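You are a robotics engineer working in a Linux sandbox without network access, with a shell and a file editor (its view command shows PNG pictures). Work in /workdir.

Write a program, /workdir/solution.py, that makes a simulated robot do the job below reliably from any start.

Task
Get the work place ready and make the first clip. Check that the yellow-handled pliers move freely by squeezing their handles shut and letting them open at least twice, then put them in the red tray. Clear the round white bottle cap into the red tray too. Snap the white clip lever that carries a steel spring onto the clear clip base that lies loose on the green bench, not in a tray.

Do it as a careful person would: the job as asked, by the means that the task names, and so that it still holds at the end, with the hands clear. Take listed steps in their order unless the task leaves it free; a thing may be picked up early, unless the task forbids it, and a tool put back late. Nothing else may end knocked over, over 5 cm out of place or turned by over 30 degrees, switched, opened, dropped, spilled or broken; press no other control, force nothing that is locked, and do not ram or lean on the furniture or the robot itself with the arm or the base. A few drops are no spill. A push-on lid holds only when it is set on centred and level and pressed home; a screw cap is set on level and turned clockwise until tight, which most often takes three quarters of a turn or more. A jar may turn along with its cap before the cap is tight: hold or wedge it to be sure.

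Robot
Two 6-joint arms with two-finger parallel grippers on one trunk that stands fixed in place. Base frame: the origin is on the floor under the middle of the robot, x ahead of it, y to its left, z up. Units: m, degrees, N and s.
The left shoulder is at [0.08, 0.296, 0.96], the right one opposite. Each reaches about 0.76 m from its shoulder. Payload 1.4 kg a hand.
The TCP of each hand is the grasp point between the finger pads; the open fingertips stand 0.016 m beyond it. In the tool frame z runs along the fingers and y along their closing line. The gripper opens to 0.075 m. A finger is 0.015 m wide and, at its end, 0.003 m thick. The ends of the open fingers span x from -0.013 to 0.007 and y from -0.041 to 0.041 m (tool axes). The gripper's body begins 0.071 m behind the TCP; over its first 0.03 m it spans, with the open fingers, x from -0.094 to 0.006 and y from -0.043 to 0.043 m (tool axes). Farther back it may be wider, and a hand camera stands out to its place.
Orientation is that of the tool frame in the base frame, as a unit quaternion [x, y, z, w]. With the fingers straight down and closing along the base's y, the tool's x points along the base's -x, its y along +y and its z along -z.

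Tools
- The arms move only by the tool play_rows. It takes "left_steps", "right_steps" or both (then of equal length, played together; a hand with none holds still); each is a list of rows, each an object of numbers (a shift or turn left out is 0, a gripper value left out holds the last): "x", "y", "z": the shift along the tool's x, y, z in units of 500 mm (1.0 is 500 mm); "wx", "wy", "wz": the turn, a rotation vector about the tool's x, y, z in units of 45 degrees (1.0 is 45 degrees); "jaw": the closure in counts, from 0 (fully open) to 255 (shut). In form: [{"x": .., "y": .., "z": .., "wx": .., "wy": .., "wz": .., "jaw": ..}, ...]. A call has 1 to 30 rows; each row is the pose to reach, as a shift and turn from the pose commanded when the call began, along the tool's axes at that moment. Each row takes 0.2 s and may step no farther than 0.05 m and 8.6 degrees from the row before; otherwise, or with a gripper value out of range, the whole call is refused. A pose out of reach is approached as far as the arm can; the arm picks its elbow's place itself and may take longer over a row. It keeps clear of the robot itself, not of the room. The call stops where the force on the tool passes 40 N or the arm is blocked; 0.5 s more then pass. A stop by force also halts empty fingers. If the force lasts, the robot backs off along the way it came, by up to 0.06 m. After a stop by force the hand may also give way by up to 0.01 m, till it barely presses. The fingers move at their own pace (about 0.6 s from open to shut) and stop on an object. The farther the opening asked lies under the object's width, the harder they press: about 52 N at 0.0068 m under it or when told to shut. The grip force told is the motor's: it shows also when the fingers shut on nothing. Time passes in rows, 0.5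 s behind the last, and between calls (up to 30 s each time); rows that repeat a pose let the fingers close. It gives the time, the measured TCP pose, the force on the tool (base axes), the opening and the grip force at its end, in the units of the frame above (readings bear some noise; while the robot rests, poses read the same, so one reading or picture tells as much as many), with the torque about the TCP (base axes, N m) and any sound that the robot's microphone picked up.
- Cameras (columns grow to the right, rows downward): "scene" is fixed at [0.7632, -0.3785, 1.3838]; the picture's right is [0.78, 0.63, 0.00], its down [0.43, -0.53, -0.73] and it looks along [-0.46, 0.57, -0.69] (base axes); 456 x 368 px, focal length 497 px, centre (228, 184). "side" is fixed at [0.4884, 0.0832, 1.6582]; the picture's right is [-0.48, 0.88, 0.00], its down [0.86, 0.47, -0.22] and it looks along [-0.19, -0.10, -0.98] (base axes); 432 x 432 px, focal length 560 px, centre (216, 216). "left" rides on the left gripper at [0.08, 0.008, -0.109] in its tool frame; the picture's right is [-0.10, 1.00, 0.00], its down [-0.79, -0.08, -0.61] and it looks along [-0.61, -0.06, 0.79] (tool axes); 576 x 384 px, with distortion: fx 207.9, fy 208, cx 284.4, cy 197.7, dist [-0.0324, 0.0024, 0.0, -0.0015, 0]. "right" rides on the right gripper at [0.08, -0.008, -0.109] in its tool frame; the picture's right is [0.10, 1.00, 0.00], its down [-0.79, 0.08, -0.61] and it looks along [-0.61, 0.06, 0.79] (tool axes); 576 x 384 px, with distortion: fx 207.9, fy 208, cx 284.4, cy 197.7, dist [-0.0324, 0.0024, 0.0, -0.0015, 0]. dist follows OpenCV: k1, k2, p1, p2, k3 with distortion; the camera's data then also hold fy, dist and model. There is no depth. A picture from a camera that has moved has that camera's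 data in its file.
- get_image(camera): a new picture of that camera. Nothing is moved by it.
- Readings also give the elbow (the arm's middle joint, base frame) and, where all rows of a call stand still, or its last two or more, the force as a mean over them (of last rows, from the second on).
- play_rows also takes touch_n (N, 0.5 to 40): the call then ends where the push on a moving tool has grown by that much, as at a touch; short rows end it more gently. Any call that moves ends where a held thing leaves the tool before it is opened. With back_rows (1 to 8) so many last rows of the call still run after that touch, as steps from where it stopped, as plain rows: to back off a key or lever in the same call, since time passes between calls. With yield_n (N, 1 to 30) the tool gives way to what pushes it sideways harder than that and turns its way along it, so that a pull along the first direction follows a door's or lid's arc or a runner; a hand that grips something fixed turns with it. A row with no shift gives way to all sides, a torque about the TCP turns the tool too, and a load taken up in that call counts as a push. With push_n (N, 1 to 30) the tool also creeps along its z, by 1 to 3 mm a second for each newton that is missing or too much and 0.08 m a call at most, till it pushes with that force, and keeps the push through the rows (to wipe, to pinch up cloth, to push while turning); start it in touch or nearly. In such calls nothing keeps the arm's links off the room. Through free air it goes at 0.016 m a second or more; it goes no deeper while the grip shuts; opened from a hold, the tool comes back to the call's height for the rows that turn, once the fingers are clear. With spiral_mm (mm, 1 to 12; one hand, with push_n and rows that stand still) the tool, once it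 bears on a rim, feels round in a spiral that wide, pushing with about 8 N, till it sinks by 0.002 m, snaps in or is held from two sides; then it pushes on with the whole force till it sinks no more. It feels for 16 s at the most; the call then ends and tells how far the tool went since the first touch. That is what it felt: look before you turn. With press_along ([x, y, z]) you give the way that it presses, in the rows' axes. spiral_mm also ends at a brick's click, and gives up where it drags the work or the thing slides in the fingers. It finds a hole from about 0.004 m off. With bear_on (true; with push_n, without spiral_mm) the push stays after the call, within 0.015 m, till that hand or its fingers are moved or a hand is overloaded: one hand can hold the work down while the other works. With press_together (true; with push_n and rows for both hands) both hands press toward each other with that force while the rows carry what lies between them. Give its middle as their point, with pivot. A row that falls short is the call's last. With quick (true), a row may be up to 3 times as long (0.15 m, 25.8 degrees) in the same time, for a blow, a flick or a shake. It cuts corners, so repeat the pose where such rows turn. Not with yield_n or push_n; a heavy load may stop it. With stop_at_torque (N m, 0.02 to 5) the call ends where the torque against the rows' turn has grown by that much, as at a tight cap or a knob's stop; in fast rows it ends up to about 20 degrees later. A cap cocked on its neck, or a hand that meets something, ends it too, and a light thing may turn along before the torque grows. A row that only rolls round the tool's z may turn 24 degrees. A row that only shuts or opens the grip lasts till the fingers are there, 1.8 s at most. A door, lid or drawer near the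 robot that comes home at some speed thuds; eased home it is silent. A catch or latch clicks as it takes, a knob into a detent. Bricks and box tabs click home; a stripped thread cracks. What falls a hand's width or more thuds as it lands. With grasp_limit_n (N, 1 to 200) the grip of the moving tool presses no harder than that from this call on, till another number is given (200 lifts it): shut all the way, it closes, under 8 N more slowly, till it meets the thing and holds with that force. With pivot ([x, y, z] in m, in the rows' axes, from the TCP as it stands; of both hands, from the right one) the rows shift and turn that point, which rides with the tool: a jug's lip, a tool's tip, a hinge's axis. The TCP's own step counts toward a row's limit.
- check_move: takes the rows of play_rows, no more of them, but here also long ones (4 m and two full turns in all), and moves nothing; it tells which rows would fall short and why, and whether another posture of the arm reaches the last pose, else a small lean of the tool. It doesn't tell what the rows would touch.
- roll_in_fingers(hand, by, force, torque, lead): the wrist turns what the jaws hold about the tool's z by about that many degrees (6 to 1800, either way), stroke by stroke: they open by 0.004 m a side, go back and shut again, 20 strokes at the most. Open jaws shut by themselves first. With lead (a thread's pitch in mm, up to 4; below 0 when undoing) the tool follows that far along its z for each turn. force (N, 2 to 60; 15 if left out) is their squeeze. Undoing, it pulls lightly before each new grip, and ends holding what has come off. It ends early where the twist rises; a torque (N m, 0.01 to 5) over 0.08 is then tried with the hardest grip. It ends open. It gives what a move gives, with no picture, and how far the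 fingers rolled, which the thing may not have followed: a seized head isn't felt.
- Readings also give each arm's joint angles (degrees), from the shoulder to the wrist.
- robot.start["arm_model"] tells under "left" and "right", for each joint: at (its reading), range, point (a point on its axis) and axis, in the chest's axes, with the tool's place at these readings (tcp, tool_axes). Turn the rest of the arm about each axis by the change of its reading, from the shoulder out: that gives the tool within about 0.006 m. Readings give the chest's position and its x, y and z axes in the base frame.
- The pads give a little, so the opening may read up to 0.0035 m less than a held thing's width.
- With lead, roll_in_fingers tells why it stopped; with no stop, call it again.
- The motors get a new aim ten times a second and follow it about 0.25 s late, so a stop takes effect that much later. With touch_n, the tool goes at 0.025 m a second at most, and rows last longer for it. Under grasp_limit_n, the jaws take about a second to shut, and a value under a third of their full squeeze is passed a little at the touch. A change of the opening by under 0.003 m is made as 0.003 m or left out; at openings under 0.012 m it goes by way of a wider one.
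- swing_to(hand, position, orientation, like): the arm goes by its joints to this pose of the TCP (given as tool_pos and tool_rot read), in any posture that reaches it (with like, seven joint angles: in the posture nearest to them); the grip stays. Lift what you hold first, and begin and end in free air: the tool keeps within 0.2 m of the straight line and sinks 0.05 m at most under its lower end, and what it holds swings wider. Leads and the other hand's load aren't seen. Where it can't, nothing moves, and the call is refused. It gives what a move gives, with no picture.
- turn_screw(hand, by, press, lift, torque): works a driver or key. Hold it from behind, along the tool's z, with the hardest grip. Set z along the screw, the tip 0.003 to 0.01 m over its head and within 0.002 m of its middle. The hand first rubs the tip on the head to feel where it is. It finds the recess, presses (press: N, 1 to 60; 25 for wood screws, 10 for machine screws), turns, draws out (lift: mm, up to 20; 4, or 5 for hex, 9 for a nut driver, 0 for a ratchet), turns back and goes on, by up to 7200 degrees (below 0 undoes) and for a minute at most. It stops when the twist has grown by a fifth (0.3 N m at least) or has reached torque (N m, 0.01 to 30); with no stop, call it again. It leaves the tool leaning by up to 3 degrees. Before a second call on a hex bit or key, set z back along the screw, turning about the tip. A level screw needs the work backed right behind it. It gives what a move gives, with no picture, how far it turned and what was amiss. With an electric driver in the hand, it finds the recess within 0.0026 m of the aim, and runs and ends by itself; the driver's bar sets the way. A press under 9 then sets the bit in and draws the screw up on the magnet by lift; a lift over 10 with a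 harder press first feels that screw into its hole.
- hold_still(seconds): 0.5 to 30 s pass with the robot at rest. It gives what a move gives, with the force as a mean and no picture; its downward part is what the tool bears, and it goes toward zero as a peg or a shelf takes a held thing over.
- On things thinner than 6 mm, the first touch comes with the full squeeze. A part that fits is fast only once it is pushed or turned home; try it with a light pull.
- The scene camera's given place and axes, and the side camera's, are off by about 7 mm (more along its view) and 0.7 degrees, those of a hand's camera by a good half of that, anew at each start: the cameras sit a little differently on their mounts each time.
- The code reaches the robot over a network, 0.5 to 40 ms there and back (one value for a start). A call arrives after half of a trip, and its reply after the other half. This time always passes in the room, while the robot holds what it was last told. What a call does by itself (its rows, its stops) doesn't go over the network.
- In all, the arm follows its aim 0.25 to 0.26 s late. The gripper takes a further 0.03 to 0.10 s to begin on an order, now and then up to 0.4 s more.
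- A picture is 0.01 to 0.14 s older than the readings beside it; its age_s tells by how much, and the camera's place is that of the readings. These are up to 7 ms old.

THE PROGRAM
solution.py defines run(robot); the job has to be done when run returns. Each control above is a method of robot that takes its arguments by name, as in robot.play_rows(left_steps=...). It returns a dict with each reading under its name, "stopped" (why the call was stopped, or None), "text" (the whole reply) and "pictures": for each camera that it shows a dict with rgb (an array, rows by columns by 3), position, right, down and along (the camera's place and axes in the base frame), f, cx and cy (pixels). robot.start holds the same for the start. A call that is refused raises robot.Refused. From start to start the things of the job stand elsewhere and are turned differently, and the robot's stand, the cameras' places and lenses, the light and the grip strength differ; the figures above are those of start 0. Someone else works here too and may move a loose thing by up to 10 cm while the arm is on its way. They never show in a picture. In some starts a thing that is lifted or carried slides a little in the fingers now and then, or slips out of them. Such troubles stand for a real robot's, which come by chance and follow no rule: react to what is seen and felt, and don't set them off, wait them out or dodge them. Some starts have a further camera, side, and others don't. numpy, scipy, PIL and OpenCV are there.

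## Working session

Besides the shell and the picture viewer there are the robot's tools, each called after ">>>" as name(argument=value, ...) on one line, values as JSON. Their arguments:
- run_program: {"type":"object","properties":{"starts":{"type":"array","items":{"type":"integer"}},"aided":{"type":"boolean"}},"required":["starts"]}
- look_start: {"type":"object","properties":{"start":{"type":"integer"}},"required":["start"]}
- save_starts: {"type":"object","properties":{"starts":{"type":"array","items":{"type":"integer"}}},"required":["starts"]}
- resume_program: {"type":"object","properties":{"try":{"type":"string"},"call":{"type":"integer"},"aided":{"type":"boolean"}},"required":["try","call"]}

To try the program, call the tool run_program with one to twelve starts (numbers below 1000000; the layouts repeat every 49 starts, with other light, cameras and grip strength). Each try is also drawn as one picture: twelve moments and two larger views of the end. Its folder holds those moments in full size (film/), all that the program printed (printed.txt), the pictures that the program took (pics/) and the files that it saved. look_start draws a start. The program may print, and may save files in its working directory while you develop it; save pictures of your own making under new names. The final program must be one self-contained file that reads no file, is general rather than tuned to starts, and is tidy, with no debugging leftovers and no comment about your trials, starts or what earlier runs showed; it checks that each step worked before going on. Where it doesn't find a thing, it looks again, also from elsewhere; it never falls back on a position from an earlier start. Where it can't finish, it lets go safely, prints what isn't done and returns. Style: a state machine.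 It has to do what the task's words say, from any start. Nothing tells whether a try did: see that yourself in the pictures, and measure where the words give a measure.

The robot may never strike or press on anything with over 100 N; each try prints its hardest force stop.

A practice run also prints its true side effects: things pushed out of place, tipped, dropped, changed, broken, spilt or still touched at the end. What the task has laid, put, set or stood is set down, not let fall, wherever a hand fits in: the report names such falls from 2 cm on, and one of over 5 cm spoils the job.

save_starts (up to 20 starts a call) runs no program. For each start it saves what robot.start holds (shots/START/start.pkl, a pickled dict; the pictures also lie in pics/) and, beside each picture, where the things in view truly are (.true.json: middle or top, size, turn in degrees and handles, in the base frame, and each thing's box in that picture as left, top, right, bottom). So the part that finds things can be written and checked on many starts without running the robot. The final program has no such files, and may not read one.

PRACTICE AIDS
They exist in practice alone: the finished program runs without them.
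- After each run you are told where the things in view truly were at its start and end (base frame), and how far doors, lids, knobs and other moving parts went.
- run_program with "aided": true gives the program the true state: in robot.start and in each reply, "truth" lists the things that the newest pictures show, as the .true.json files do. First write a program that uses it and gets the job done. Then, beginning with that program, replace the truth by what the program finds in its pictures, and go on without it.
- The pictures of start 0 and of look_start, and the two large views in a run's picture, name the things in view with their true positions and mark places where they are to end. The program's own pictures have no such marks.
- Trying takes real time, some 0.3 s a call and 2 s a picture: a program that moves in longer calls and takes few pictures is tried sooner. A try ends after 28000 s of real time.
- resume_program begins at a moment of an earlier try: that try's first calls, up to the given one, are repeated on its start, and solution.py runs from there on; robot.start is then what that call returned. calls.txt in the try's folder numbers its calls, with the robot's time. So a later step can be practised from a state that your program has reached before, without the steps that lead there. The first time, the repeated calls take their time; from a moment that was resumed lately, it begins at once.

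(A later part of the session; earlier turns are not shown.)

```bash
cd /workdir; wc -l src/*.py dev/*.py; cat src/a_kin.py src/b_fit.py
```

```text
   108 src/a_kin.py
   211 src/b_fit.py
   213 src/c_things.py
   209 src/d_map.py
   142 src/e_arm.py
   176 src/f_room.py
   144 src/g_clip.py
   288 src/h_job.py
    37 dev/clip0.py
    29 dev/close.py
    18 dev/crops.py
    46 dev/dbg.py
    14 dev/det1.py
    21 dev/det2.py
     9 dev/det3.py
    10 dev/det4.py
    16 dev/e1.py
    20 dev/e2.py
    17 dev/e3.py
    17 dev/e4.py
    28 dev/e5.py
    21 dev/ekf1.py
    24 dev/err0.py
    70 dev/err1.py
    14 dev/fing.py
    58 dev/fing2.py
    35 dev/fing3.py
    44 dev/fing4.py
    12 dev/fr2.py
    18 dev/fric.py
    23 dev/kin_fit.py
    75 dev/lib0.py
    23 dev/load.py
    31 dev/mkseat.py
    17 dev/mkset.py
    11 dev/mont.py
     1 dev/o.py
    17 dev/pl.py
     4 dev/plan1.py
     9 dev/quiet.py
    17 dev/r1.py
    23 dev/r2.py
    15 dev/reach.py
    24 dev/rec.py
   114 dev/replay.py
    22 dev/s1.py
    36 dev/s10.py
    20 dev/s11.py
    14 dev/s2.py
     8 dev/s3.py
    52 dev/s4.py
    14 dev/s5.py
    12 dev/s6.py
    32 dev/s7.py
    30 dev/s8.py
    31 dev/s9.py
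    29 dev/seat.py
    13 dev/seatlib.py
    30 dev/shape2.py
    38 dev/shape3.py
    61 dev/shape4.py
    45 dev/shape_opt.py
    14 dev/show.py
     2 dev/sub.py
    19 dev/summ.py
    19 dev/sysid.py
     6 dev/t.py
    19 dev/t1.py
     8 dev/t2.py
  3047 total
"""Checks the pliers, clears them and the bottle cap into the red tray, and snaps the first clip together."""
from collections import Counter, namedtuple
from copy import copy

import cv2
import numpy as np
from scipy import ndimage
from scipy.spatial import cKDTree
from scipy.spatial.transform import Rotation

MM = 1e-3
UP = np.array([0.0, 0.0, 1.0])
BENCH_Z = 0.75
HANDS = ("left", "right")

# ---------------------------------------------------------------- kinematics

ARM_ROOT = {"left": np.array([0.06, 0.3, 0.9598]), "right": np.array([0.06, -0.3, 0.9598])}
SHOULDER_OUT, UPPER_ARM, WRIST_LINK = 0.02, 0.264, 0.074
FOREARM = np.array([0.245, 0.0, 0.06])
WRIST_TO_TCP = np.array([0.044, 0.0, 0.1663])
FINGERS_DOWN = np.diag([-1.0, 1.0, -1.0])
FULL_GAP = 0.075
TIP_Z = 0.016


def turn(x=0.0, y=0.0, z=0.0):
    """Rotation matrix of a rotation vector given in degrees."""
    return cv2.Rodrigues(np.radians(np.array([x, y, z], float)))[0]


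def turn_of(rot):
    return Rotation.from_matrix(rot).as_rotvec(degrees=True)


def wrap(degrees):
    return (degrees + 180.0) % 360.0 - 180.0


def heading(vector):
    return np.degrees(np.arctan2(vector[1], vector[0]))


class Pose:
    """A rigid transform; a @ b chains them, and calling one maps points."""

    def __init__(self, pos=(0.0, 0.0, 0.0), rot=None):
        self.pos = np.array(pos, float)
        self.rot = np.eye(3) if rot is None else rot

    def __matmul__(self, other):
        return Pose(self(other.pos), self.rot @ other.rot)

    def __call__(self, points):
        return np.asarray(points) @ self.rot.T + self.pos

    def inv(self):
        return Pose(-self.pos @ self.rot, self.rot.T)

    def moved(self, shift):
        return Pose(self.pos + shift, self.rot)

    def raised(self, height):
        return self.moved(height * UP)

    @property
    def yaw(self):
        return heading(self.rot[:, 0])


def on_bench(xy, yaw=0.0):
    return Pose((xy[0], xy[1], BENCH_Z), turn(z=yaw))


def read_pose(reply, hand):
    return Pose(reply[hand + "_tool_pos"], Rotation.from_quat(reply[hand + "_tool_rot"]).as_matrix())


def forward(hand, joints):
    """Tool pose for heading, shoulder, elbow, wrist pitch, wrist side and roll (degrees)."""
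    swing, shoulder, elbow, pitch, side, roll = joints
    plane, lean = turn(z=swing), turn(y=shoulder + elbow + pitch - 180)
    wrist = (SHOULDER_OUT * np.eye(3)[0] + UPPER_ARM * turn(y=shoulder)[:, 2]
             + turn(y=shoulder + elbow - 90) @ FOREARM - WRIST_LINK * lean[:, 2])
    rot = plane @ lean @ turn(x=side) @ turn(z=roll) @ FINGERS_DOWN
    return Pose(ARM_ROOT[hand] + plane @ wrist + rot @ WRIST_TO_TCP, rot)


def inverse(hand, tool):
    """Joints for a tool pose; a pose that is too far away is pulled in toward the shoulder."""
    wrist = tool.pos - tool.rot @ WRIST_TO_TCP - ARM_ROOT[hand]
    swing = heading(wrist)
    m = turn(z=-swing) @ tool.rot @ FINGERS_DOWN
    lean, side, roll = np.arctan2(m[0, 2], m[2, 2]), np.arcsin(-m[1, 2]), np.arctan2(m[1, 0], m[1, 1])
    out = np.hypot(*wrist[:2]) - SHOULDER_OUT + WRIST_LINK * np.sin(lean)
    up = wrist[2] + WRIST_LINK * np.cos(lean)
    fore = np.linalg.norm(FOREARM)
    bend = np.arccos(np.clip((out ** 2 + up ** 2 - UPPER_ARM ** 2 - fore ** 2) / (2 * UPPER_ARM * fore), -1, 0.94))
    shoulder = np.arctan2(out, up) - np.arctan2(fore * np.sin(bend), UPPER_ARM + fore * np.cos(bend))
    elbow = bend + np.arctan2(FOREARM[2], FOREARM[0])
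    return np.r_[swing, np.degrees([shoulder, elbow, lean + np.pi - shoulder - elbow, side, roll])]


def joint_room(joints, least_elbow):
    """Degrees left before the nearest joint stop or a too straight elbow."""
    _, shoulder, elbow, pitch, side, roll = joints
    return min(118 - shoulder, (elbow - least_elbow) / 2, 170 - elbow, 88 - abs(pitch), 88 - abs(side), 118 - abs(roll))


# ---------------------------------------------------------------- pictures and shape fitting

class View:
    """One picture with its lens; `pose` is the best knowledge of where the camera stood."""

    def __init__(self, name, picture):
        self.name = name
        self.rgb = np.asarray(picture["rgb"], np.float32)
        axes = np.array([picture["right"], picture["down"], picture["along"]], float).T
        self.told = Pose(picture["position"], Rotation.from_matrix(axes).as_matrix())
        self.pose = self.told
        self.focal = np.array([picture["f"], picture.get("fy", picture["f"])], float)
        self.centre = np.array([picture["cx"], picture["cy"]], float)
        self.dist = np.array(picture.get("dist", np.zeros(5)), float)
        self.hidden = np.zeros(self.rgb.shape[:2], np.uint8)

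    def from_pose(self, pose):
        """The same picture, whole, for work in another frame."""
        other = copy(self)
        other.pose, other.hidden = pose, np.zeros_like(self.hidden)
        return other

    def without(self, parts):
        """The same view with these shapes masked."""
        other = copy(self)
        other.hidden = np.zeros_like(self.hidden)
        for shape, pose in parts:
            for corners in shape.loops(pose):
                cv2.fillConvexPoly(other.hidden, cv2.convexHull(np.round(self.pixels(corners)).astype(np.int32)), 1)
        other.hidden = self.hidden | cv2.dilate(other.hidden, np.ones((5, 5), np.uint8))
        return other

    def pixels(self, points, pose=None):
        pose = pose or self.pose
        local = (np.asarray(points) - pose.pos) @ pose.rot
        depth = np.maximum(local[..., 2], 1e-3)
        x, y = np.clip(local[..., 0] / depth, -2.4, 2.4), np.clip(local[..., 1] / depth, -2.4, 2.4)
        k1, k2, p1, p2, k3 = self.dist
        r2 = x * x + y * y
        gain = 1 + r2 * (k1 + r2 * (k2 + r2 * k3))
        bent = np.stack([x * gain + 2 * p1 * x * y + p2 * (r2 + 2 * x * x),
                         y * gain + p1 * (r2 + 2 * y * y) + 2 * p2 * x * y], -1)
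        return bent * self.focal + self.centre

    def sample(self, picture, points, outside=0):
        uv = self.pixels(points).astype(np.float32)
        return cv2.remap(picture, uv.reshape(len(uv), -1, 2), None, cv2.INTER_LINEAR, borderValue=outside)

    def shows(self, points):
        """Share of the points that lie in the picture and aren't hidden by the hand."""
        return 1 - self.sample(self.hidden, points, outside=1).mean()

    def onto_height(self, point, z):
        """Slide a point along its line of sight to the height z."""
        ray = np.asarray(point) - self.pose.pos
        return self.pose.pos + ray * (z - self.pose.pos[2]) / ray[..., 2:]


def mirrored(half):
    """Outline that is symmetric about x, from its y > 0 half."""
    half = np.array(half, float)
    return np.vstack([half, half[::-1] * [1, -1]])


def arc(x, y, radius, start=0.0, end=360.0, count=20):
    a = np.radians(np.linspace(start, end, count))
    return np.c_[x + radius * np.cos(a), y + radius * np.sin(a)]


def box(x0, x1, y0, y1):
    return np.array([[x0, y0], [x1, y0], [x1, y1], [x0, y1]], float)


def rounded_box(length, width, radius):
    x, y = length / 2 - radius, width / 2 - radius
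    return mirrored(np.vstack([arc(x, y, radius, 0, 90, 4), arc(-x, y, radius, 90, 180, 4)]))


def face(material, outline, z):
    """A flat patch (mm). Material 0 is a hole through which the background shows."""
    return [(material, np.c_[outline, np.full(len(outline), z)] * MM)]


def walls(material, low, z_low, high, z_high):
    low, high = face(0, low, z_low)[0][1], face(0, high, z_high)[0][1]
    return [(material, np.array([low[i - 1], low[i], high[i], high[i - 1]])) for i in range(len(low))]


def prism(side, top, outline, z_low, z_high):
    return walls(side, outline, z_low, outline, z_high) + face(top, outline, z_high)


def wire(loops, spacing):
    """Points along the edges of closed outlines."""
    points = np.vstack([np.linspace(a, b, int(np.linalg.norm(b - a) / spacing) + 2)
                        for loop in loops for a, b in zip(loop, np.roll(loop, 1, 0))])
    return points[np.unique(np.round(points / spacing), axis=0, return_index=True)[1]]


class Shape:
    """Patches painted in their order; each material's colour is learnt from the picture."""

    def __init__(self, patches):
        self.materials = [material for material, _ in patches]
        self.points = np.vstack([corners for _, corners in patches])
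        self.cuts = np.cumsum([len(corners) for _, corners in patches])[:-1]

    def loops(self, pose):
        return np.split(pose(self.points), self.cuts)


class Match:
    """Compares drawn shapes with the part of a picture round them."""

    def __init__(self, view, parts, margin=6, window=None, unshaded=False):
        self.view = view
        uv = window if window is not None else np.vstack([view.pixels(pose(s.points)) for s, pose in parts])
        size = np.array(view.rgb.shape[1::-1])
        self.low = np.clip(np.floor(uv.min(0)) - margin, 0, size - 4).astype(int)
        high = np.clip(np.ceil(uv.max(0)) + margin + 1, self.low + 4, size).astype(int)
        self.rgb = view.rgb[self.low[1]:high[1], self.low[0]:high[0]]
        if unshaded:
            self.rgb = 400 * self.rgb / (self.rgb.sum(-1, keepdims=True) + 40)
        self.open = 1 - view.hidden[self.low[1]:high[1], self.low[0]:high[0]]
        self.fine = int(np.clip(420 / max(high - self.low), 2, 8))
        self.blur = 0.6
        self.learn_background(parts)

    def cover(self, parts):
        """Share of each pixel that each material covers."""
        rows, cols = self.rgb.shape[:2]
        canvas = np.zeros((rows * self.fine, cols * self.fine), np.uint8)
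        first = 0
        for shape, pose in parts:
            uv = (self.view.pixels(pose(shape.points)) - self.low + 0.5) * self.fine - 0.5
            patches = np.split(np.round(uv * 16).astype(np.int32), shape.cuts)
            for material, corners in zip(shape.materials, patches):
                cv2.fillPoly(canvas, [corners], material and first + material, cv2.LINE_8, 4)
            first += max(shape.materials)
        layers = [cv2.resize(cv2.compare(canvas, m, cv2.CMP_EQ), (cols, rows), interpolation=cv2.INTER_AREA)
                  for m in range(1, first + 1)]
        layers = cv2.GaussianBlur(np.dstack(layers).astype(np.float32) / 255, (7, 7), self.blur)
        return layers.reshape(rows * cols, -1)

    def learn_background(self, parts, reach=2):
        rows, cols = self.rgb.shape[:2]
        inside = (self.cover(parts).sum(1) > 0.4).reshape(rows, cols).astype(np.uint8)
        near = cv2.dilate(inside, cv2.getStructuringElement(cv2.MORPH_ELLIPSE, (2 * reach + 1,) * 2))
        free = ((1 - near) * self.open).astype(np.float32)
        total, weight = 1e-9 * self.rgb, np.full((rows, cols), 1e-9, np.float32)
        for sigma, share in ((1.5, 1.0), (4.0, 0.02), (12.0, 4e-4)):
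            total = total + share * cv2.GaussianBlur(self.rgb * free[..., None], (0, 0), sigma)
            weight = weight + share * cv2.GaussianBlur(free, (0, 0), sigma)
        self.used = np.flatnonzero(cv2.dilate(near, np.ones((3, 3), np.uint8)) * self.open)
        self.background = (total / weight[..., None]).reshape(-1, 3)[self.used]
        self.seen = self.rgb.reshape(-1, 3)[self.used]
        self.slant = np.c_[self.used // cols / rows, self.used % cols / cols] - 0.5
        self.weight = np.ones(len(self.used))

    def misfit(self, parts):
        """Picture minus drawing, per pixel and colour, with the best material colours."""
        cover = self.cover(parts)[self.used].astype(float)
        filled = cover.sum(1, keepdims=True)
        basis = np.hstack([cover, filled * self.slant])
        target = self.seen - (1 - filled) * self.background
        weighted = basis.T * self.weight
        self.colours = np.linalg.solve(weighted @ basis + 1e-2 * np.eye(basis.shape[1]), weighted @ target)
        return target - basis @ self.colours

    def refine(self, parts_at, steps, spread, rounds=10):
        """Gauss-Newton from zero over the parameters of parts_at; `spread` is their prior."""
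        steps, spread = np.array(steps, float), np.array(spread, float)
        x = np.zeros(len(steps))
        for count in range(rounds):
            self.learn_background(parts_at(x), reach=3 if count < 2 else 2)
            if len(self.used) < 12:
                self.quality = 0.0
                return x
            rest = self.misfit(parts_at(x))
            size = np.linalg.norm(rest, axis=1)
            scale = max(2.5 * np.median(size), 10.0) * (3 if count < 2 else 1)
            self.weight = 1 / (1 + (size / scale) ** 2)
            rest = self.misfit(parts_at(x))
            root = np.sqrt(self.weight)[:, None] / scale
            slopes = np.array([((self.misfit(parts_at(x + d)) - self.misfit(parts_at(x - d))) * root).ravel() / 2
                               for d in np.diag(steps)]).T
            prior = steps / spread
            move = np.linalg.solve(slopes.T @ slopes + np.diag(prior ** 2),
                                   -slopes.T @ (rest * root).ravel() - prior * x / spread)
            x = x + steps * move * min(1.0, 4 / (np.abs(move).max() + 1e-9))
            if count >= 2 and np.abs(move).max() < 0.08:
                break
        self.weight = np.ones(len(self.used))
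        self.quality = 1 - (self.misfit(parts_at(x)) ** 2).sum() / (((self.seen - self.background) ** 2).sum() + 1)
        return x

    def likeness(self, parts, tint):
        """Correlation of a colour measure with the drawing, whose first material has to stand out in it.
        Where little of that material shows, the quality of the fit has to do."""
        self.learn_background(parts, reach=3)
        if len(self.used) < 12:
            return 0.0
        cover, seen = self.cover(parts)[self.used], tint(self.seen)
        if cover[:, 0].sum() < 0.2 * cover.sum():
            return self.quality
        drawn = np.c_[cover[:, 0], cover[:, 1:].sum(1), np.ones(len(seen))]
        levels = np.linalg.lstsq(drawn, seen, rcond=None)[0]
        levels[1] = np.clip(levels[1], 0, levels[0])
        return np.sign(levels[0]) * np.cov(drawn @ levels, seen)[0, 1] / np.sqrt(
            ((drawn @ levels).var() + 1e-3) * (seen.var() + 100))
```

```bash
cd /workdir; cat src/c_things.py
```

```text
# ---------------------------------------------------------------- the things of the job

def lever_shape():
    """x points to the thumb pad; the origin is the middle of the plate."""
    plate = mirrored([(11.4, 4.0), (5.4, 9.4), (0.05, 8.8), (0.05, 5.6), (-2.6, 5.6), (-2.6, 7.9), (-9.95, 7.6),
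                      (-11.4, 5.6)])
    return Shape(prism(2, 1, plate, -0.4, 0.4) + face(3, box(-8.2, -2.4, -4.7, 4.7), 0.4)
                 + face(4, box(8.25, 8.85, -2, 2), 0.4))


def base_shape():
    """x points to the round end with the hole."""
    plate = mirrored(np.vstack([arc(8.7, 0, 7.06, 0, 128, 8), [(-1.05, 7.1), (-14.3, 7.1), (-15.75, 5.0)]]))
    patches = face(1, plate, 0) + face(1, plate, 1.6) + walls(2, plate, 0, plate, 1.6)
    for hole in (arc(10.25, 0, 1.9, count=12), box(-10.7, -5.25, 3.45, 4.2), box(-10.7, -5.25, -4.2, -3.45)):
        patches += face(0, hole, 0.8)
    patches += prism(3, 3, box(-14.55, -11.55, -4.8, 4.8), 1.6, 2.3) + prism(3, 3, box(-4.8, -3.2, -7.1, 7.1), 1.6, 3.4)
    for side in (1, -1):
        patches += prism(4, 4, box(-4.8, -3.2, 5.9 * side, 7.1 * side), 1.6, 6.1)
    return Shape(patches)


def pliers_shape():
    """x points from the pivot to the handles."""
    spine = np.array([(15.1, 8.3), (22, 16.1), (31, 22.7), (41, 26.9), (51, 28.7), (61, 28.3), (73.7, 24.9)])
    radius = np.array([[4.1, 5.0, 4.5, 4.4, 4.3, 4.1, 2.6]]).T
    along = np.gradient(spine, axis=0)
    across = along[:, ::-1] * [-1, 1] / np.linalg.norm(along, axis=1, keepdims=True)
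    steel = mirrored([(16, 4.1), (13, 11.2), (3, 6.7), (-10, 9.4), (-42.9, 8.6), (-42.9, 7.3), (-6.1, 1)])
    patches = prism(2, 2, steel, 3, 7)
    for side in ([1, 1], [1, -1]):
        for angle in np.radians([-60, -30, 0, 30, 60]):
            width = across * radius * np.cos(angle)
            patches += face(1, np.vstack([spine + width, (spine - width)[::-1]]) * side, 5 + 4.7 * np.sin(angle))
    return Shape(patches)


def tray_shape():
    rim = rounded_box(111.8, 87.4, 10.9)
    return Shape(walls(2, rounded_box(100.5, 74, 9), 0, rim, 28) + face(3, rim, 28)
                 + face(1, rounded_box(101, 76.6, 5.5), 28))


def finger_shape(side):
    """In the tool's axes with the jaws shut; a section is z, far x, inner y and outer y."""
    sections = [(17, 2, 1.7, 2.9), (14.5, -5.9, 0.9, 3.7), (-1.5, -19, 0.9, 6.5), (-13.5, -29.7, 0.9, 8.8),
                (-31.5, -41, 0.9, 18.8)]
    pad = [[(far, inner, z), (6, inner, z)] for z, far, inner, _ in sections]
    edge = [[(6, inner, z), (6, outer, z)] for z, _, inner, outer in sections]
    return Shape([(material, np.array(a + b[::-1]) * [MM, side * MM, MM])
                  for material, lines in ((1, pad), (2, edge)) for a, b in zip(lines, lines[1:])])


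def whiteness(rgb):
    return rgb.min(-1) - 0.5 * np.abs(rgb[..., 1] - rgb[..., 0])


def yellowness(rgb):
    return np.maximum(rgb[..., :2].min(-1) - rgb[..., 2], 0)


def redness(rgb):
    return rgb[..., 0] - rgb[..., 1:].max(-1)


def is_bench(rgb):
    red, green, blue = np.moveaxis(rgb, -1, 0)
    return (green - red > 0.05 * green + 3) & (blue - green < 0.3 * (green - red) + 0.03 * green)


def is_red(rgb):
    return redness(rgb) > 0.25 * rgb[..., 0] + 5


def is_red_or_bench(rgb):
    return is_red(rgb) | is_bench(rgb)


class Kind:
    """How a thing looks: `rest` is its pose as it lies, `mark` the point by which it is located, `period` the
    turn after which it looks the same, `tint` the colour measure that makes it stand out from its `ground`."""

    def __init__(self, name, shape, mark, period, tint, rest=None, ground=is_bench):
        self.name, self.shape, self.period, self.tint, self.ground = name, shape, period, tint, ground
        self.mark, self.rest = np.array(mark) * MM, rest or Pose()
        self.outline = self.rest(shape.points)
        self.edges = cKDTree(wire(shape.loops(self.rest), 2 * MM))
        self.radius = np.linalg.norm((self.outline - self.mark)[:, :2], axis=1).max()
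        self.cell = max(1.2 * MM, self.radius / 30)
        self.least_shown = 0.7 if tint is whiteness else 0.25

    def parts(self, pose):
        return [(self.shape, pose @ self.rest)]

    def share_shown(self, view, pose):
        return view.shows(pose(self.edges.data))

    def stencil(self, yaw):
        """The thing from above, and the zone in which that is compared."""
        half = int(self.radius / self.cell) + 5
        canvas = np.zeros((8 * half + 4,) * 2, np.uint8)
        plan = ((self.outline - self.mark) @ turn(z=yaw).T)[:, :2] / self.cell * 4 + 4 * half + 1.5
        for material, corners in zip(self.shape.materials, np.split(np.round(plan).astype(np.int32), self.shape.cuts)):
            if material == 1 or self.tint is not yellowness:
                cv2.fillPoly(canvas, [corners], 255 * (material > 0))
        stencil = cv2.resize(canvas, (2 * half + 1,) * 2, interpolation=cv2.INTER_AREA).astype(np.float32) / 255
        zone = cv2.dilate((stencil > 0.3).astype(np.float32), cv2.getStructuringElement(cv2.MORPH_ELLIPSE, (9, 9)))
        return cv2.GaussianBlur(stencil, (0, 0), 0.7), zone / zone.sum()


LEVER = Kind("lever", lever_shape(), (0, 0, 3.5), 360, whiteness, Pose((0, 0, 3.5 * MM), turn(y=13)))
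BASE = Kind("base", base_shape(), (0, 0, 1.6), 360, whiteness)
CAP = Kind("cap", Shape(prism(2, 1, arc(0, 0, 14.15), 0, 11)), (0, 0, 8), 0, whiteness)
PLIERS = Kind("pliers", pliers_shape(), (30, 0, 5), 360, yellowness)
TRAY = Kind("tray", tray_shape(), (0, 0, 24), 180, redness)
KINDS = (TRAY, PLIERS, CAP, BASE, LEVER)

# The pliers are longer than the tray: in it they lie with the nose on its floor and the handles on its rim.
STOWED = {PLIERS: Kind("pliers", PLIERS.shape, (27.6, 0, 25.4), 360, yellowness,
                       Pose((0, 0, 12.6 * MM), turn(y=-15.5)), is_red_or_bench),
          CAP: Kind("cap", CAP.shape, (0, 0, 12), 0, whiteness, Pose((0, 0, 4 * MM)), is_red)}
LIKENESS_TO_FIND, LIKENESS_TO_TRACK = 0.8, 0.65
FINGERS = {side: finger_shape(side) for side in (1, -1)}


def fingers_at(tool, gap):
    return [(shape, tool @ Pose((0, side * gap / 2, 0))) for side, shape in FINGERS.items()]


def likely_poses(view, kind, centre, radius, yaws):
    """Poses near a place at which the picture, laid flat on the bench, resembles the thing from above."""
    steps = np.arange(-radius - kind.radius, radius + kind.radius, kind.cell)
    x, y = np.meshgrid(centre[0] + steps, centre[1] + steps)
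    grid = np.dstack([x, y, np.full(x.shape, BENCH_Z + kind.mark[2])])
    known = view.sample(view.hidden, grid, outside=1) == 0
    if not known.any():
        return []
    rgb = view.sample(view.rgb, grid)
    plan = kind.tint(rgb)
    plan[~known] = np.median(plan[known])
    scores = []
    for yaw in yaws:
        stencil, zone = kind.stencil(yaw)
        stencil -= (stencil * zone).sum()
        spread = cv2.filter2D(plan * plan, -1, zone) - cv2.filter2D(plan, -1, zone) ** 2
        scores.append(cv2.filter2D(plan, -1, stencil * zone) / np.sqrt((stencil ** 2 * zone).sum() * (spread + 100)))
    ring = cv2.circle(np.zeros_like(zone), (len(zone) // 2,) * 2, len(zone) // 2 - 1, 1, 2)
    on_ground = cv2.filter2D(np.float32(kind.ground(rgb) | ~known), -1, ring / ring.sum()) > 0.5
    best = np.max(scores, 0) * on_ground * (np.hypot(x - centre[0], y - centre[1]) < radius)
    rows, cols = np.nonzero((best > max(0.45, best.max() - 0.15)) & (best >= cv2.dilate(best, np.ones((9, 9)))))
    poses = []
    for row, col in sorted(zip(rows, cols), key=lambda at: -best[at])[:3]:
        rot = turn(z=yaws[np.argmax([score[row, col] for score in scores])])
        poses.append(Pose(grid[row, col] - rot @ kind.mark, rot))
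    return poses


class Sighting:
    """A thing's shape fitted to a picture, starting from a pose near the right one."""

    def __init__(self, view, kind, guess):
        self.view, self.kind = view, kind
        mark = guess(kind.mark)
        ray = mark - view.pose.pos
        pixel = np.linalg.norm(ray) / view.focal[0]
        self.size = kind.radius / pixel
        match = Match(view, kind.parts(guess), margin=9, unshaded=kind.tint is yellowness)

        def pose_at(x):
            match.blur = 0.3 + 0.25 * np.exp(x[4])
            rot = turn(z=x[2] * bool(kind.period)) @ guess.rot
            return Pose(mark + pixel * np.array([x[0], x[1], 0]) + ray * x[3] - rot @ kind.mark, rot)

        self.pose = pose_at(match.refine(lambda x: kind.parts(pose_at(x)),
                                         steps=[0.3, 0.3, 20 / self.size, 0.3 / self.size, 0.3],
                                         spread=[10, 10, 20, 0.02 if kind.tint is whiteness else 0.002, 1]))
        self.likeness = match.likeness(kind.parts(self.pose), kind.tint)
        self.shown = kind.share_shown(view, self.pose)
        self.measure = self.measure_of(view.pose, self.pose)

    def measure_of(self, camera, pose):
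        """Column and row of the thing, the direction of its axis in the picture and the log of its range."""
        mark = pose(self.kind.mark)
        middle, ahead = self.view.pixels([mark, mark + 0.01 * pose.rot[:, 0]], camera)
        return np.r_[middle, heading(ahead - middle), np.log(np.linalg.norm(mark - camera.pos))]


def ranked_sightings(view, kind, poses, least_shown, least_likeness):
    fits = [Sighting(view, kind, pose) for pose in poses]
    return sorted((fit for fit in fits if fit.shown > least_shown and fit.likeness > least_likeness),
                  key=lambda fit: -fit.likeness)


def sighting_near(view, kind, place, radius):
    """The best fit of a thing close to its expected pose."""
    poses = likely_poses(view, kind, place(kind.mark), radius, place.yaw + np.array([-10, 0, 10] if kind.period else [0]))
    if kind.tint is not whiteness:
        poses = poses[:1] + [place]
    return next(iter(ranked_sightings(view, kind, poses, kind.least_shown - 0.1, LIKENESS_TO_TRACK)), None)


def sighting_anywhere(view, kind, centre, radius):
    """The best fit of a thing in a circle, unless another thing of its colour fits there better."""
    def fits(what, at, within, to_beat):
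        poses = likely_poses(view, what, at, within, np.arange(0, what.period or 1, 15))
        return ranked_sightings(view, what, poses, 0.7, to_beat)

    rivals = [other for other in KINDS if other.name != kind.name and other.tint is kind.tint]
    for fit in fits(kind, centre, radius, LIKENESS_TO_FIND):
        if not any(fits(other, fit.pose(kind.mark), 0.008, fit.likeness) for other in rivals):
            return fit
    return None
```

```bash
cd /workdir; cat src/d_map.py
```

```text
# ---------------------------------------------------------------- what is known of arms, cameras and things

WORK_CENTRE, WORK_RADIUS = (0.48, 0.0), 0.34
PLAY = np.array([0.12, 0.12, 0.12, 0.15, 0.15, 0.15])


def gravity_load(joints):
    """Rough torque of the arm's weight on each joint, about 1 where it is greatest."""
    _, shoulder, elbow, pitch, side, _ = np.radians(joints)
    hand = 0.26 * np.sin(shoulder + elbow + pitch)
    forearm = hand + 0.6 * np.sin(shoulder + elbow - 0.24)
    return np.array([0, forearm + 0.74 * np.sin(shoulder), forearm, hand, -0.2 * np.sin(side), 0])


class Estimate:
    """A Kalman filter over the errors of the arms and cameras and the places of the things on the bench."""

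    def __init__(self):
        self.slots, self.x, self.cov = {}, np.zeros(0), np.zeros((0, 0))
        for hand in HANDS:
            self.reset((hand, "zero"), [2, 2, 2, 3, 3, 4])
            self.reset((hand, "sag"), [0.1, 1, 1, 1, 1, 0.1])
            self.reset((hand, "play"), PLAY)
            self.reset((hand, "root"), [6 * MM] * 3)
            self.reset((hand, "camera"), [4 * MM] * 3 + [0.4] * 3)
        for camera in ("scene", "side"):
            self.reset((camera, "camera"), [9 * MM] * 3 + [0.8] * 3)

    def __getitem__(self, key):
        return self.x[self.slots[key]]

    def reset(self, key, spread, value=0.0):
        if key not in self.slots:
            self.slots[key] = np.arange(len(spread)) + len(self.x)
            self.x, self.cov = np.pad(self.x, (0, len(spread))), np.pad(self.cov, (0, len(spread)))
        at = self.slots[key]
        self.x[at], self.cov[at], self.cov[:, at] = value, 0, 0
        self.cov[at, at] = np.square(spread)

    def fade(self, hand, kept):
        """An arm that has moved keeps only a part of the play that was seen in it."""
        at = self.slots[hand, "play"]
        self.x[at] *= kept
        self.cov[at] *= kept
        self.cov[:, at] *= kept
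        self.cov[at, at] += (1 - kept ** 2) * PLAY ** 2

    def slopes(self, owners, function):
        value = function()
        slopes = np.zeros((len(value), len(self.x)))
        for index in np.concatenate([at for key, at in self.slots.items() if key[0] in owners]):
            self.x[index] += 1e-5
            slopes[:, index] = (function() - value) / 1e-5
            self.x[index] -= 1e-5
        return value, slopes

    def update(self, owners, residual, noise, gate=5.0):
        """Take in a measurement; returns False, and changes nothing, if it is too far from what is expected."""
        before = self.x.copy()
        for _ in range(3):
            value, slopes = self.slopes(owners, residual)
            surprise = value - slopes @ (self.x - before)
            spread = slopes @ self.cov @ slopes.T + np.diag(np.square(noise))
            gain = np.linalg.solve(spread, slopes @ self.cov).T
            self.x = before - gain @ surprise
        if surprise @ np.linalg.solve(spread, surprise) > gate ** 2:
            self.x = before
            return False
        self.cov -= gain @ spread @ gain.T
        return True

    def bend(self, hand, joints):
        return self[hand, "zero"] + self[hand, "play"] + self[hand, "sag"] * gravity_load(joints)

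    def tool(self, hand, joints):
        """Where the tool truly is at these joint readings."""
        return forward(hand, joints + self.bend(hand, joints)).moved(self[hand, "root"])

    def joints_for(self, hand, tool):
        """The joint readings at which the tool is truly at this pose."""
        joints = inverse(hand, tool.moved(-self[hand, "root"]))
        return joints - self.bend(hand, joints - self.bend(hand, joints))

    def lens(self, view):
        """A camera on its mount; the mount of a fixed camera is the room."""
        error = self[view.name, "camera"]
        return Pose(view.mount.pos + error[:3], turn(*error[3:]) @ view.mount.rot)

    def camera(self, view):
        return self.tool(view.name, view.joints) @ self.lens(view) if view.name in HANDS else self.lens(view)

    def knows(self, kind):
        return (kind, "place") in self.slots

    def things(self):
        return [owner for owner, what in self.slots if what == "place"]

    def place(self, kind):
        x, y, yaw = self[kind, "place"]
        return on_bench((x, y), yaw)

    def forget(self, kind):
        self.slots.pop((kind, "place"), None)

    def expect(self, kind, pose, spread=0.05):
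        self.reset((kind, "place"), [spread, spread, 1000 * spread], [*pose.pos[:2], pose.yaw])

    def doubt(self, view, kind):
        """How far (m) from its expected place a thing may show in this view."""
        mark = lambda: self.camera(view).inv()(self.place(kind)(kind.mark))
        _, slopes = self.slopes((view.name, kind), mark)
        return np.sqrt(np.trace(slopes @ self.cov @ slopes.T))

    def take_sighting(self, sighting):
        view, kind = sighting.view, sighting.kind

        def residual():
            rest = sighting.measure_of(self.camera(view), self.place(kind)) - sighting.measure
            return np.r_[rest[:2], wrap(rest[2] * 360 / kind.period) * kind.period / 360 if kind.period else 0, rest[3]]

        off = np.linalg.norm(residual()[:2])
        flaws = 0.2 * max(0.05, 0.92 - sighting.likeness) + 0.06 * (1 - sighting.shown) ** 2
        pixel = 0.3 + flaws * sighting.size + 0.02 * off + 3 * (1 - sighting.shown)
        ranged = kind in (LEVER, BASE) and sighting.shown > 0.95
        noise = [pixel, pixel, 0.5 + 60 * pixel / sighting.size, 0.005 + 0.3 / sighting.size if ranged else 10]
        return self.update((view.name, kind), residual, noise)

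    def take_fingertips(self, view):
        """Learn where a hand's camera sits from where its open fingers show."""
        tips = np.array([[6, 1000 * view.gap / 2 + 2, 14], [6, -1000 * view.gap / 2 - 2, 14]]) * MM
        own = view.from_pose(self.lens(view))
        window = own.pixels(np.vstack([tips * [1, 1.4, 1], tips * [1, 1.3, -0.6]]))
        match = Match(own, fingers_at(Pose(), view.gap), margin=22, window=window)
        drawn = match.cover(fingers_at(Pose(), view.gap)).sum(1).reshape(match.rgb.shape[:2])[16:-16, 16:-16]
        corner = cv2.minMaxLoc(cv2.matchTemplate(-np.log(match.rgb.max(2) + 20), drawn, cv2.TM_CCOEFF_NORMED))[3]
        shift = (np.array(corner) - 16) / own.focal * np.linalg.norm(own.pose.pos - tips.mean(0))

        def tool_at(x):
            return Pose(own.pose.rot @ (x + [*shift, 0]))

        match = Match(own, fingers_at(tool_at(np.zeros(3)), view.gap), margin=7, window=window + np.array(corner) - 16)
        tool = tool_at(match.refine(lambda x: fingers_at(tool_at(x), view.gap), [2e-4, 2e-4, 5e-4], [0.01] * 3))
        seen = own.pixels(tool(tips))
        return match.quality > 0.9 and self.update(
            (view.name,), lambda: (own.pixels(tips, self.lens(view)) - seen).ravel(), [0.4, 0.8] * 2, gate=4.0)


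class Eyes:
    """Takes pictures and keeps the estimate in step with them."""

    def __init__(self, robot, estimate, arms):
        self.robot, self.estimate, self.arms = robot, estimate, arms
        self.fixed = [name for name in ("scene", "side") if name in robot.start["pictures"]]
        self.mounts = {hand: read_pose(robot.start, hand).inv() @ View(hand, robot.start["pictures"][hand]).told
                       for hand in HANDS}
        self.last_joints = {hand: np.zeros(6) for hand in HANDS}

    def view(self, name, picture=None):
        """A picture in which the hand's own fingers, and what they hold, are masked."""
        view = View(name, picture or self.robot.get_image(camera=name)["pictures"][name])
        view.mount = self.mounts.get(name, view.told)
        if name in HANDS:
            view.gap, view.joints = self.arms[name].gap, self.arms[name].joints
            moved = np.abs(view.joints - self.last_joints[name]).max()
            self.estimate.fade(name, np.exp(-np.sqrt(moved / 15)))
            self.last_joints[name] = view.joints
            if view.gap > 0.07:
                self.estimate.take_fingertips(view)
            arm, view.pose = self.arms[name], self.estimate.lens(view)
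            view.hidden[int(view.pixels([0.006, 0, -0.03])[1]):] = 1
            view = view.without(fingers_at(Pose(), view.gap) + ([(arm.load.shape, arm.held)] if arm.load else []))
        view.pose = self.estimate.camera(view)
        return view

    def uncluttered(self, view, kind):
        """The tray is seen without what lies in it."""
        content = [form for form in STOWED.values() if kind is TRAY and self.estimate.knows(form)]
        return view.without([part for form in content for part in form.parts(self.estimate.place(form))])

    def in_sight(self, view, kind):
        return kind.share_shown(view, self.estimate.place(kind)) > kind.least_shown

    def track(self, view, kind):
        """See a thing where it is expected, and learn from that."""
        if not self.estimate.knows(kind) or not self.in_sight(view, kind):
            return False
        radius = 0.006 + 2.5 * self.estimate.doubt(view, kind)
        return self.learn(view, sighting_near(self.uncluttered(view, kind), kind, self.estimate.place(kind), radius))

    def search(self, view, kind):
        """Look for a thing all over the work place and in any turn, wherever it was before."""
        sighting = sighting_anywhere(view, kind, WORK_CENTRE, WORK_RADIUS)
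        if sighting:
            mark = sighting.pose(kind.mark)
            self.estimate.expect(kind, sighting.pose.moved(view.onto_height(mark, BENCH_Z + kind.mark[2]) - mark))
        return self.learn(view, sighting)

    def learn(self, view, sighting):
        if sighting is None or not self.estimate.take_sighting(sighting):
            return False
        view.pose = self.estimate.camera(view)
        return True

    def scan(self, view, wanted=()):
        """Track all known things, big ones first, and search for missing wanted ones; returns what was seen."""
        known = sorted(self.estimate.things(), key=lambda kind: -kind.radius)
        seen = [kind for kind in known if self.track(view, kind)]
        return seen + [kind for kind in wanted if kind not in seen and self.search(view, kind)]
```

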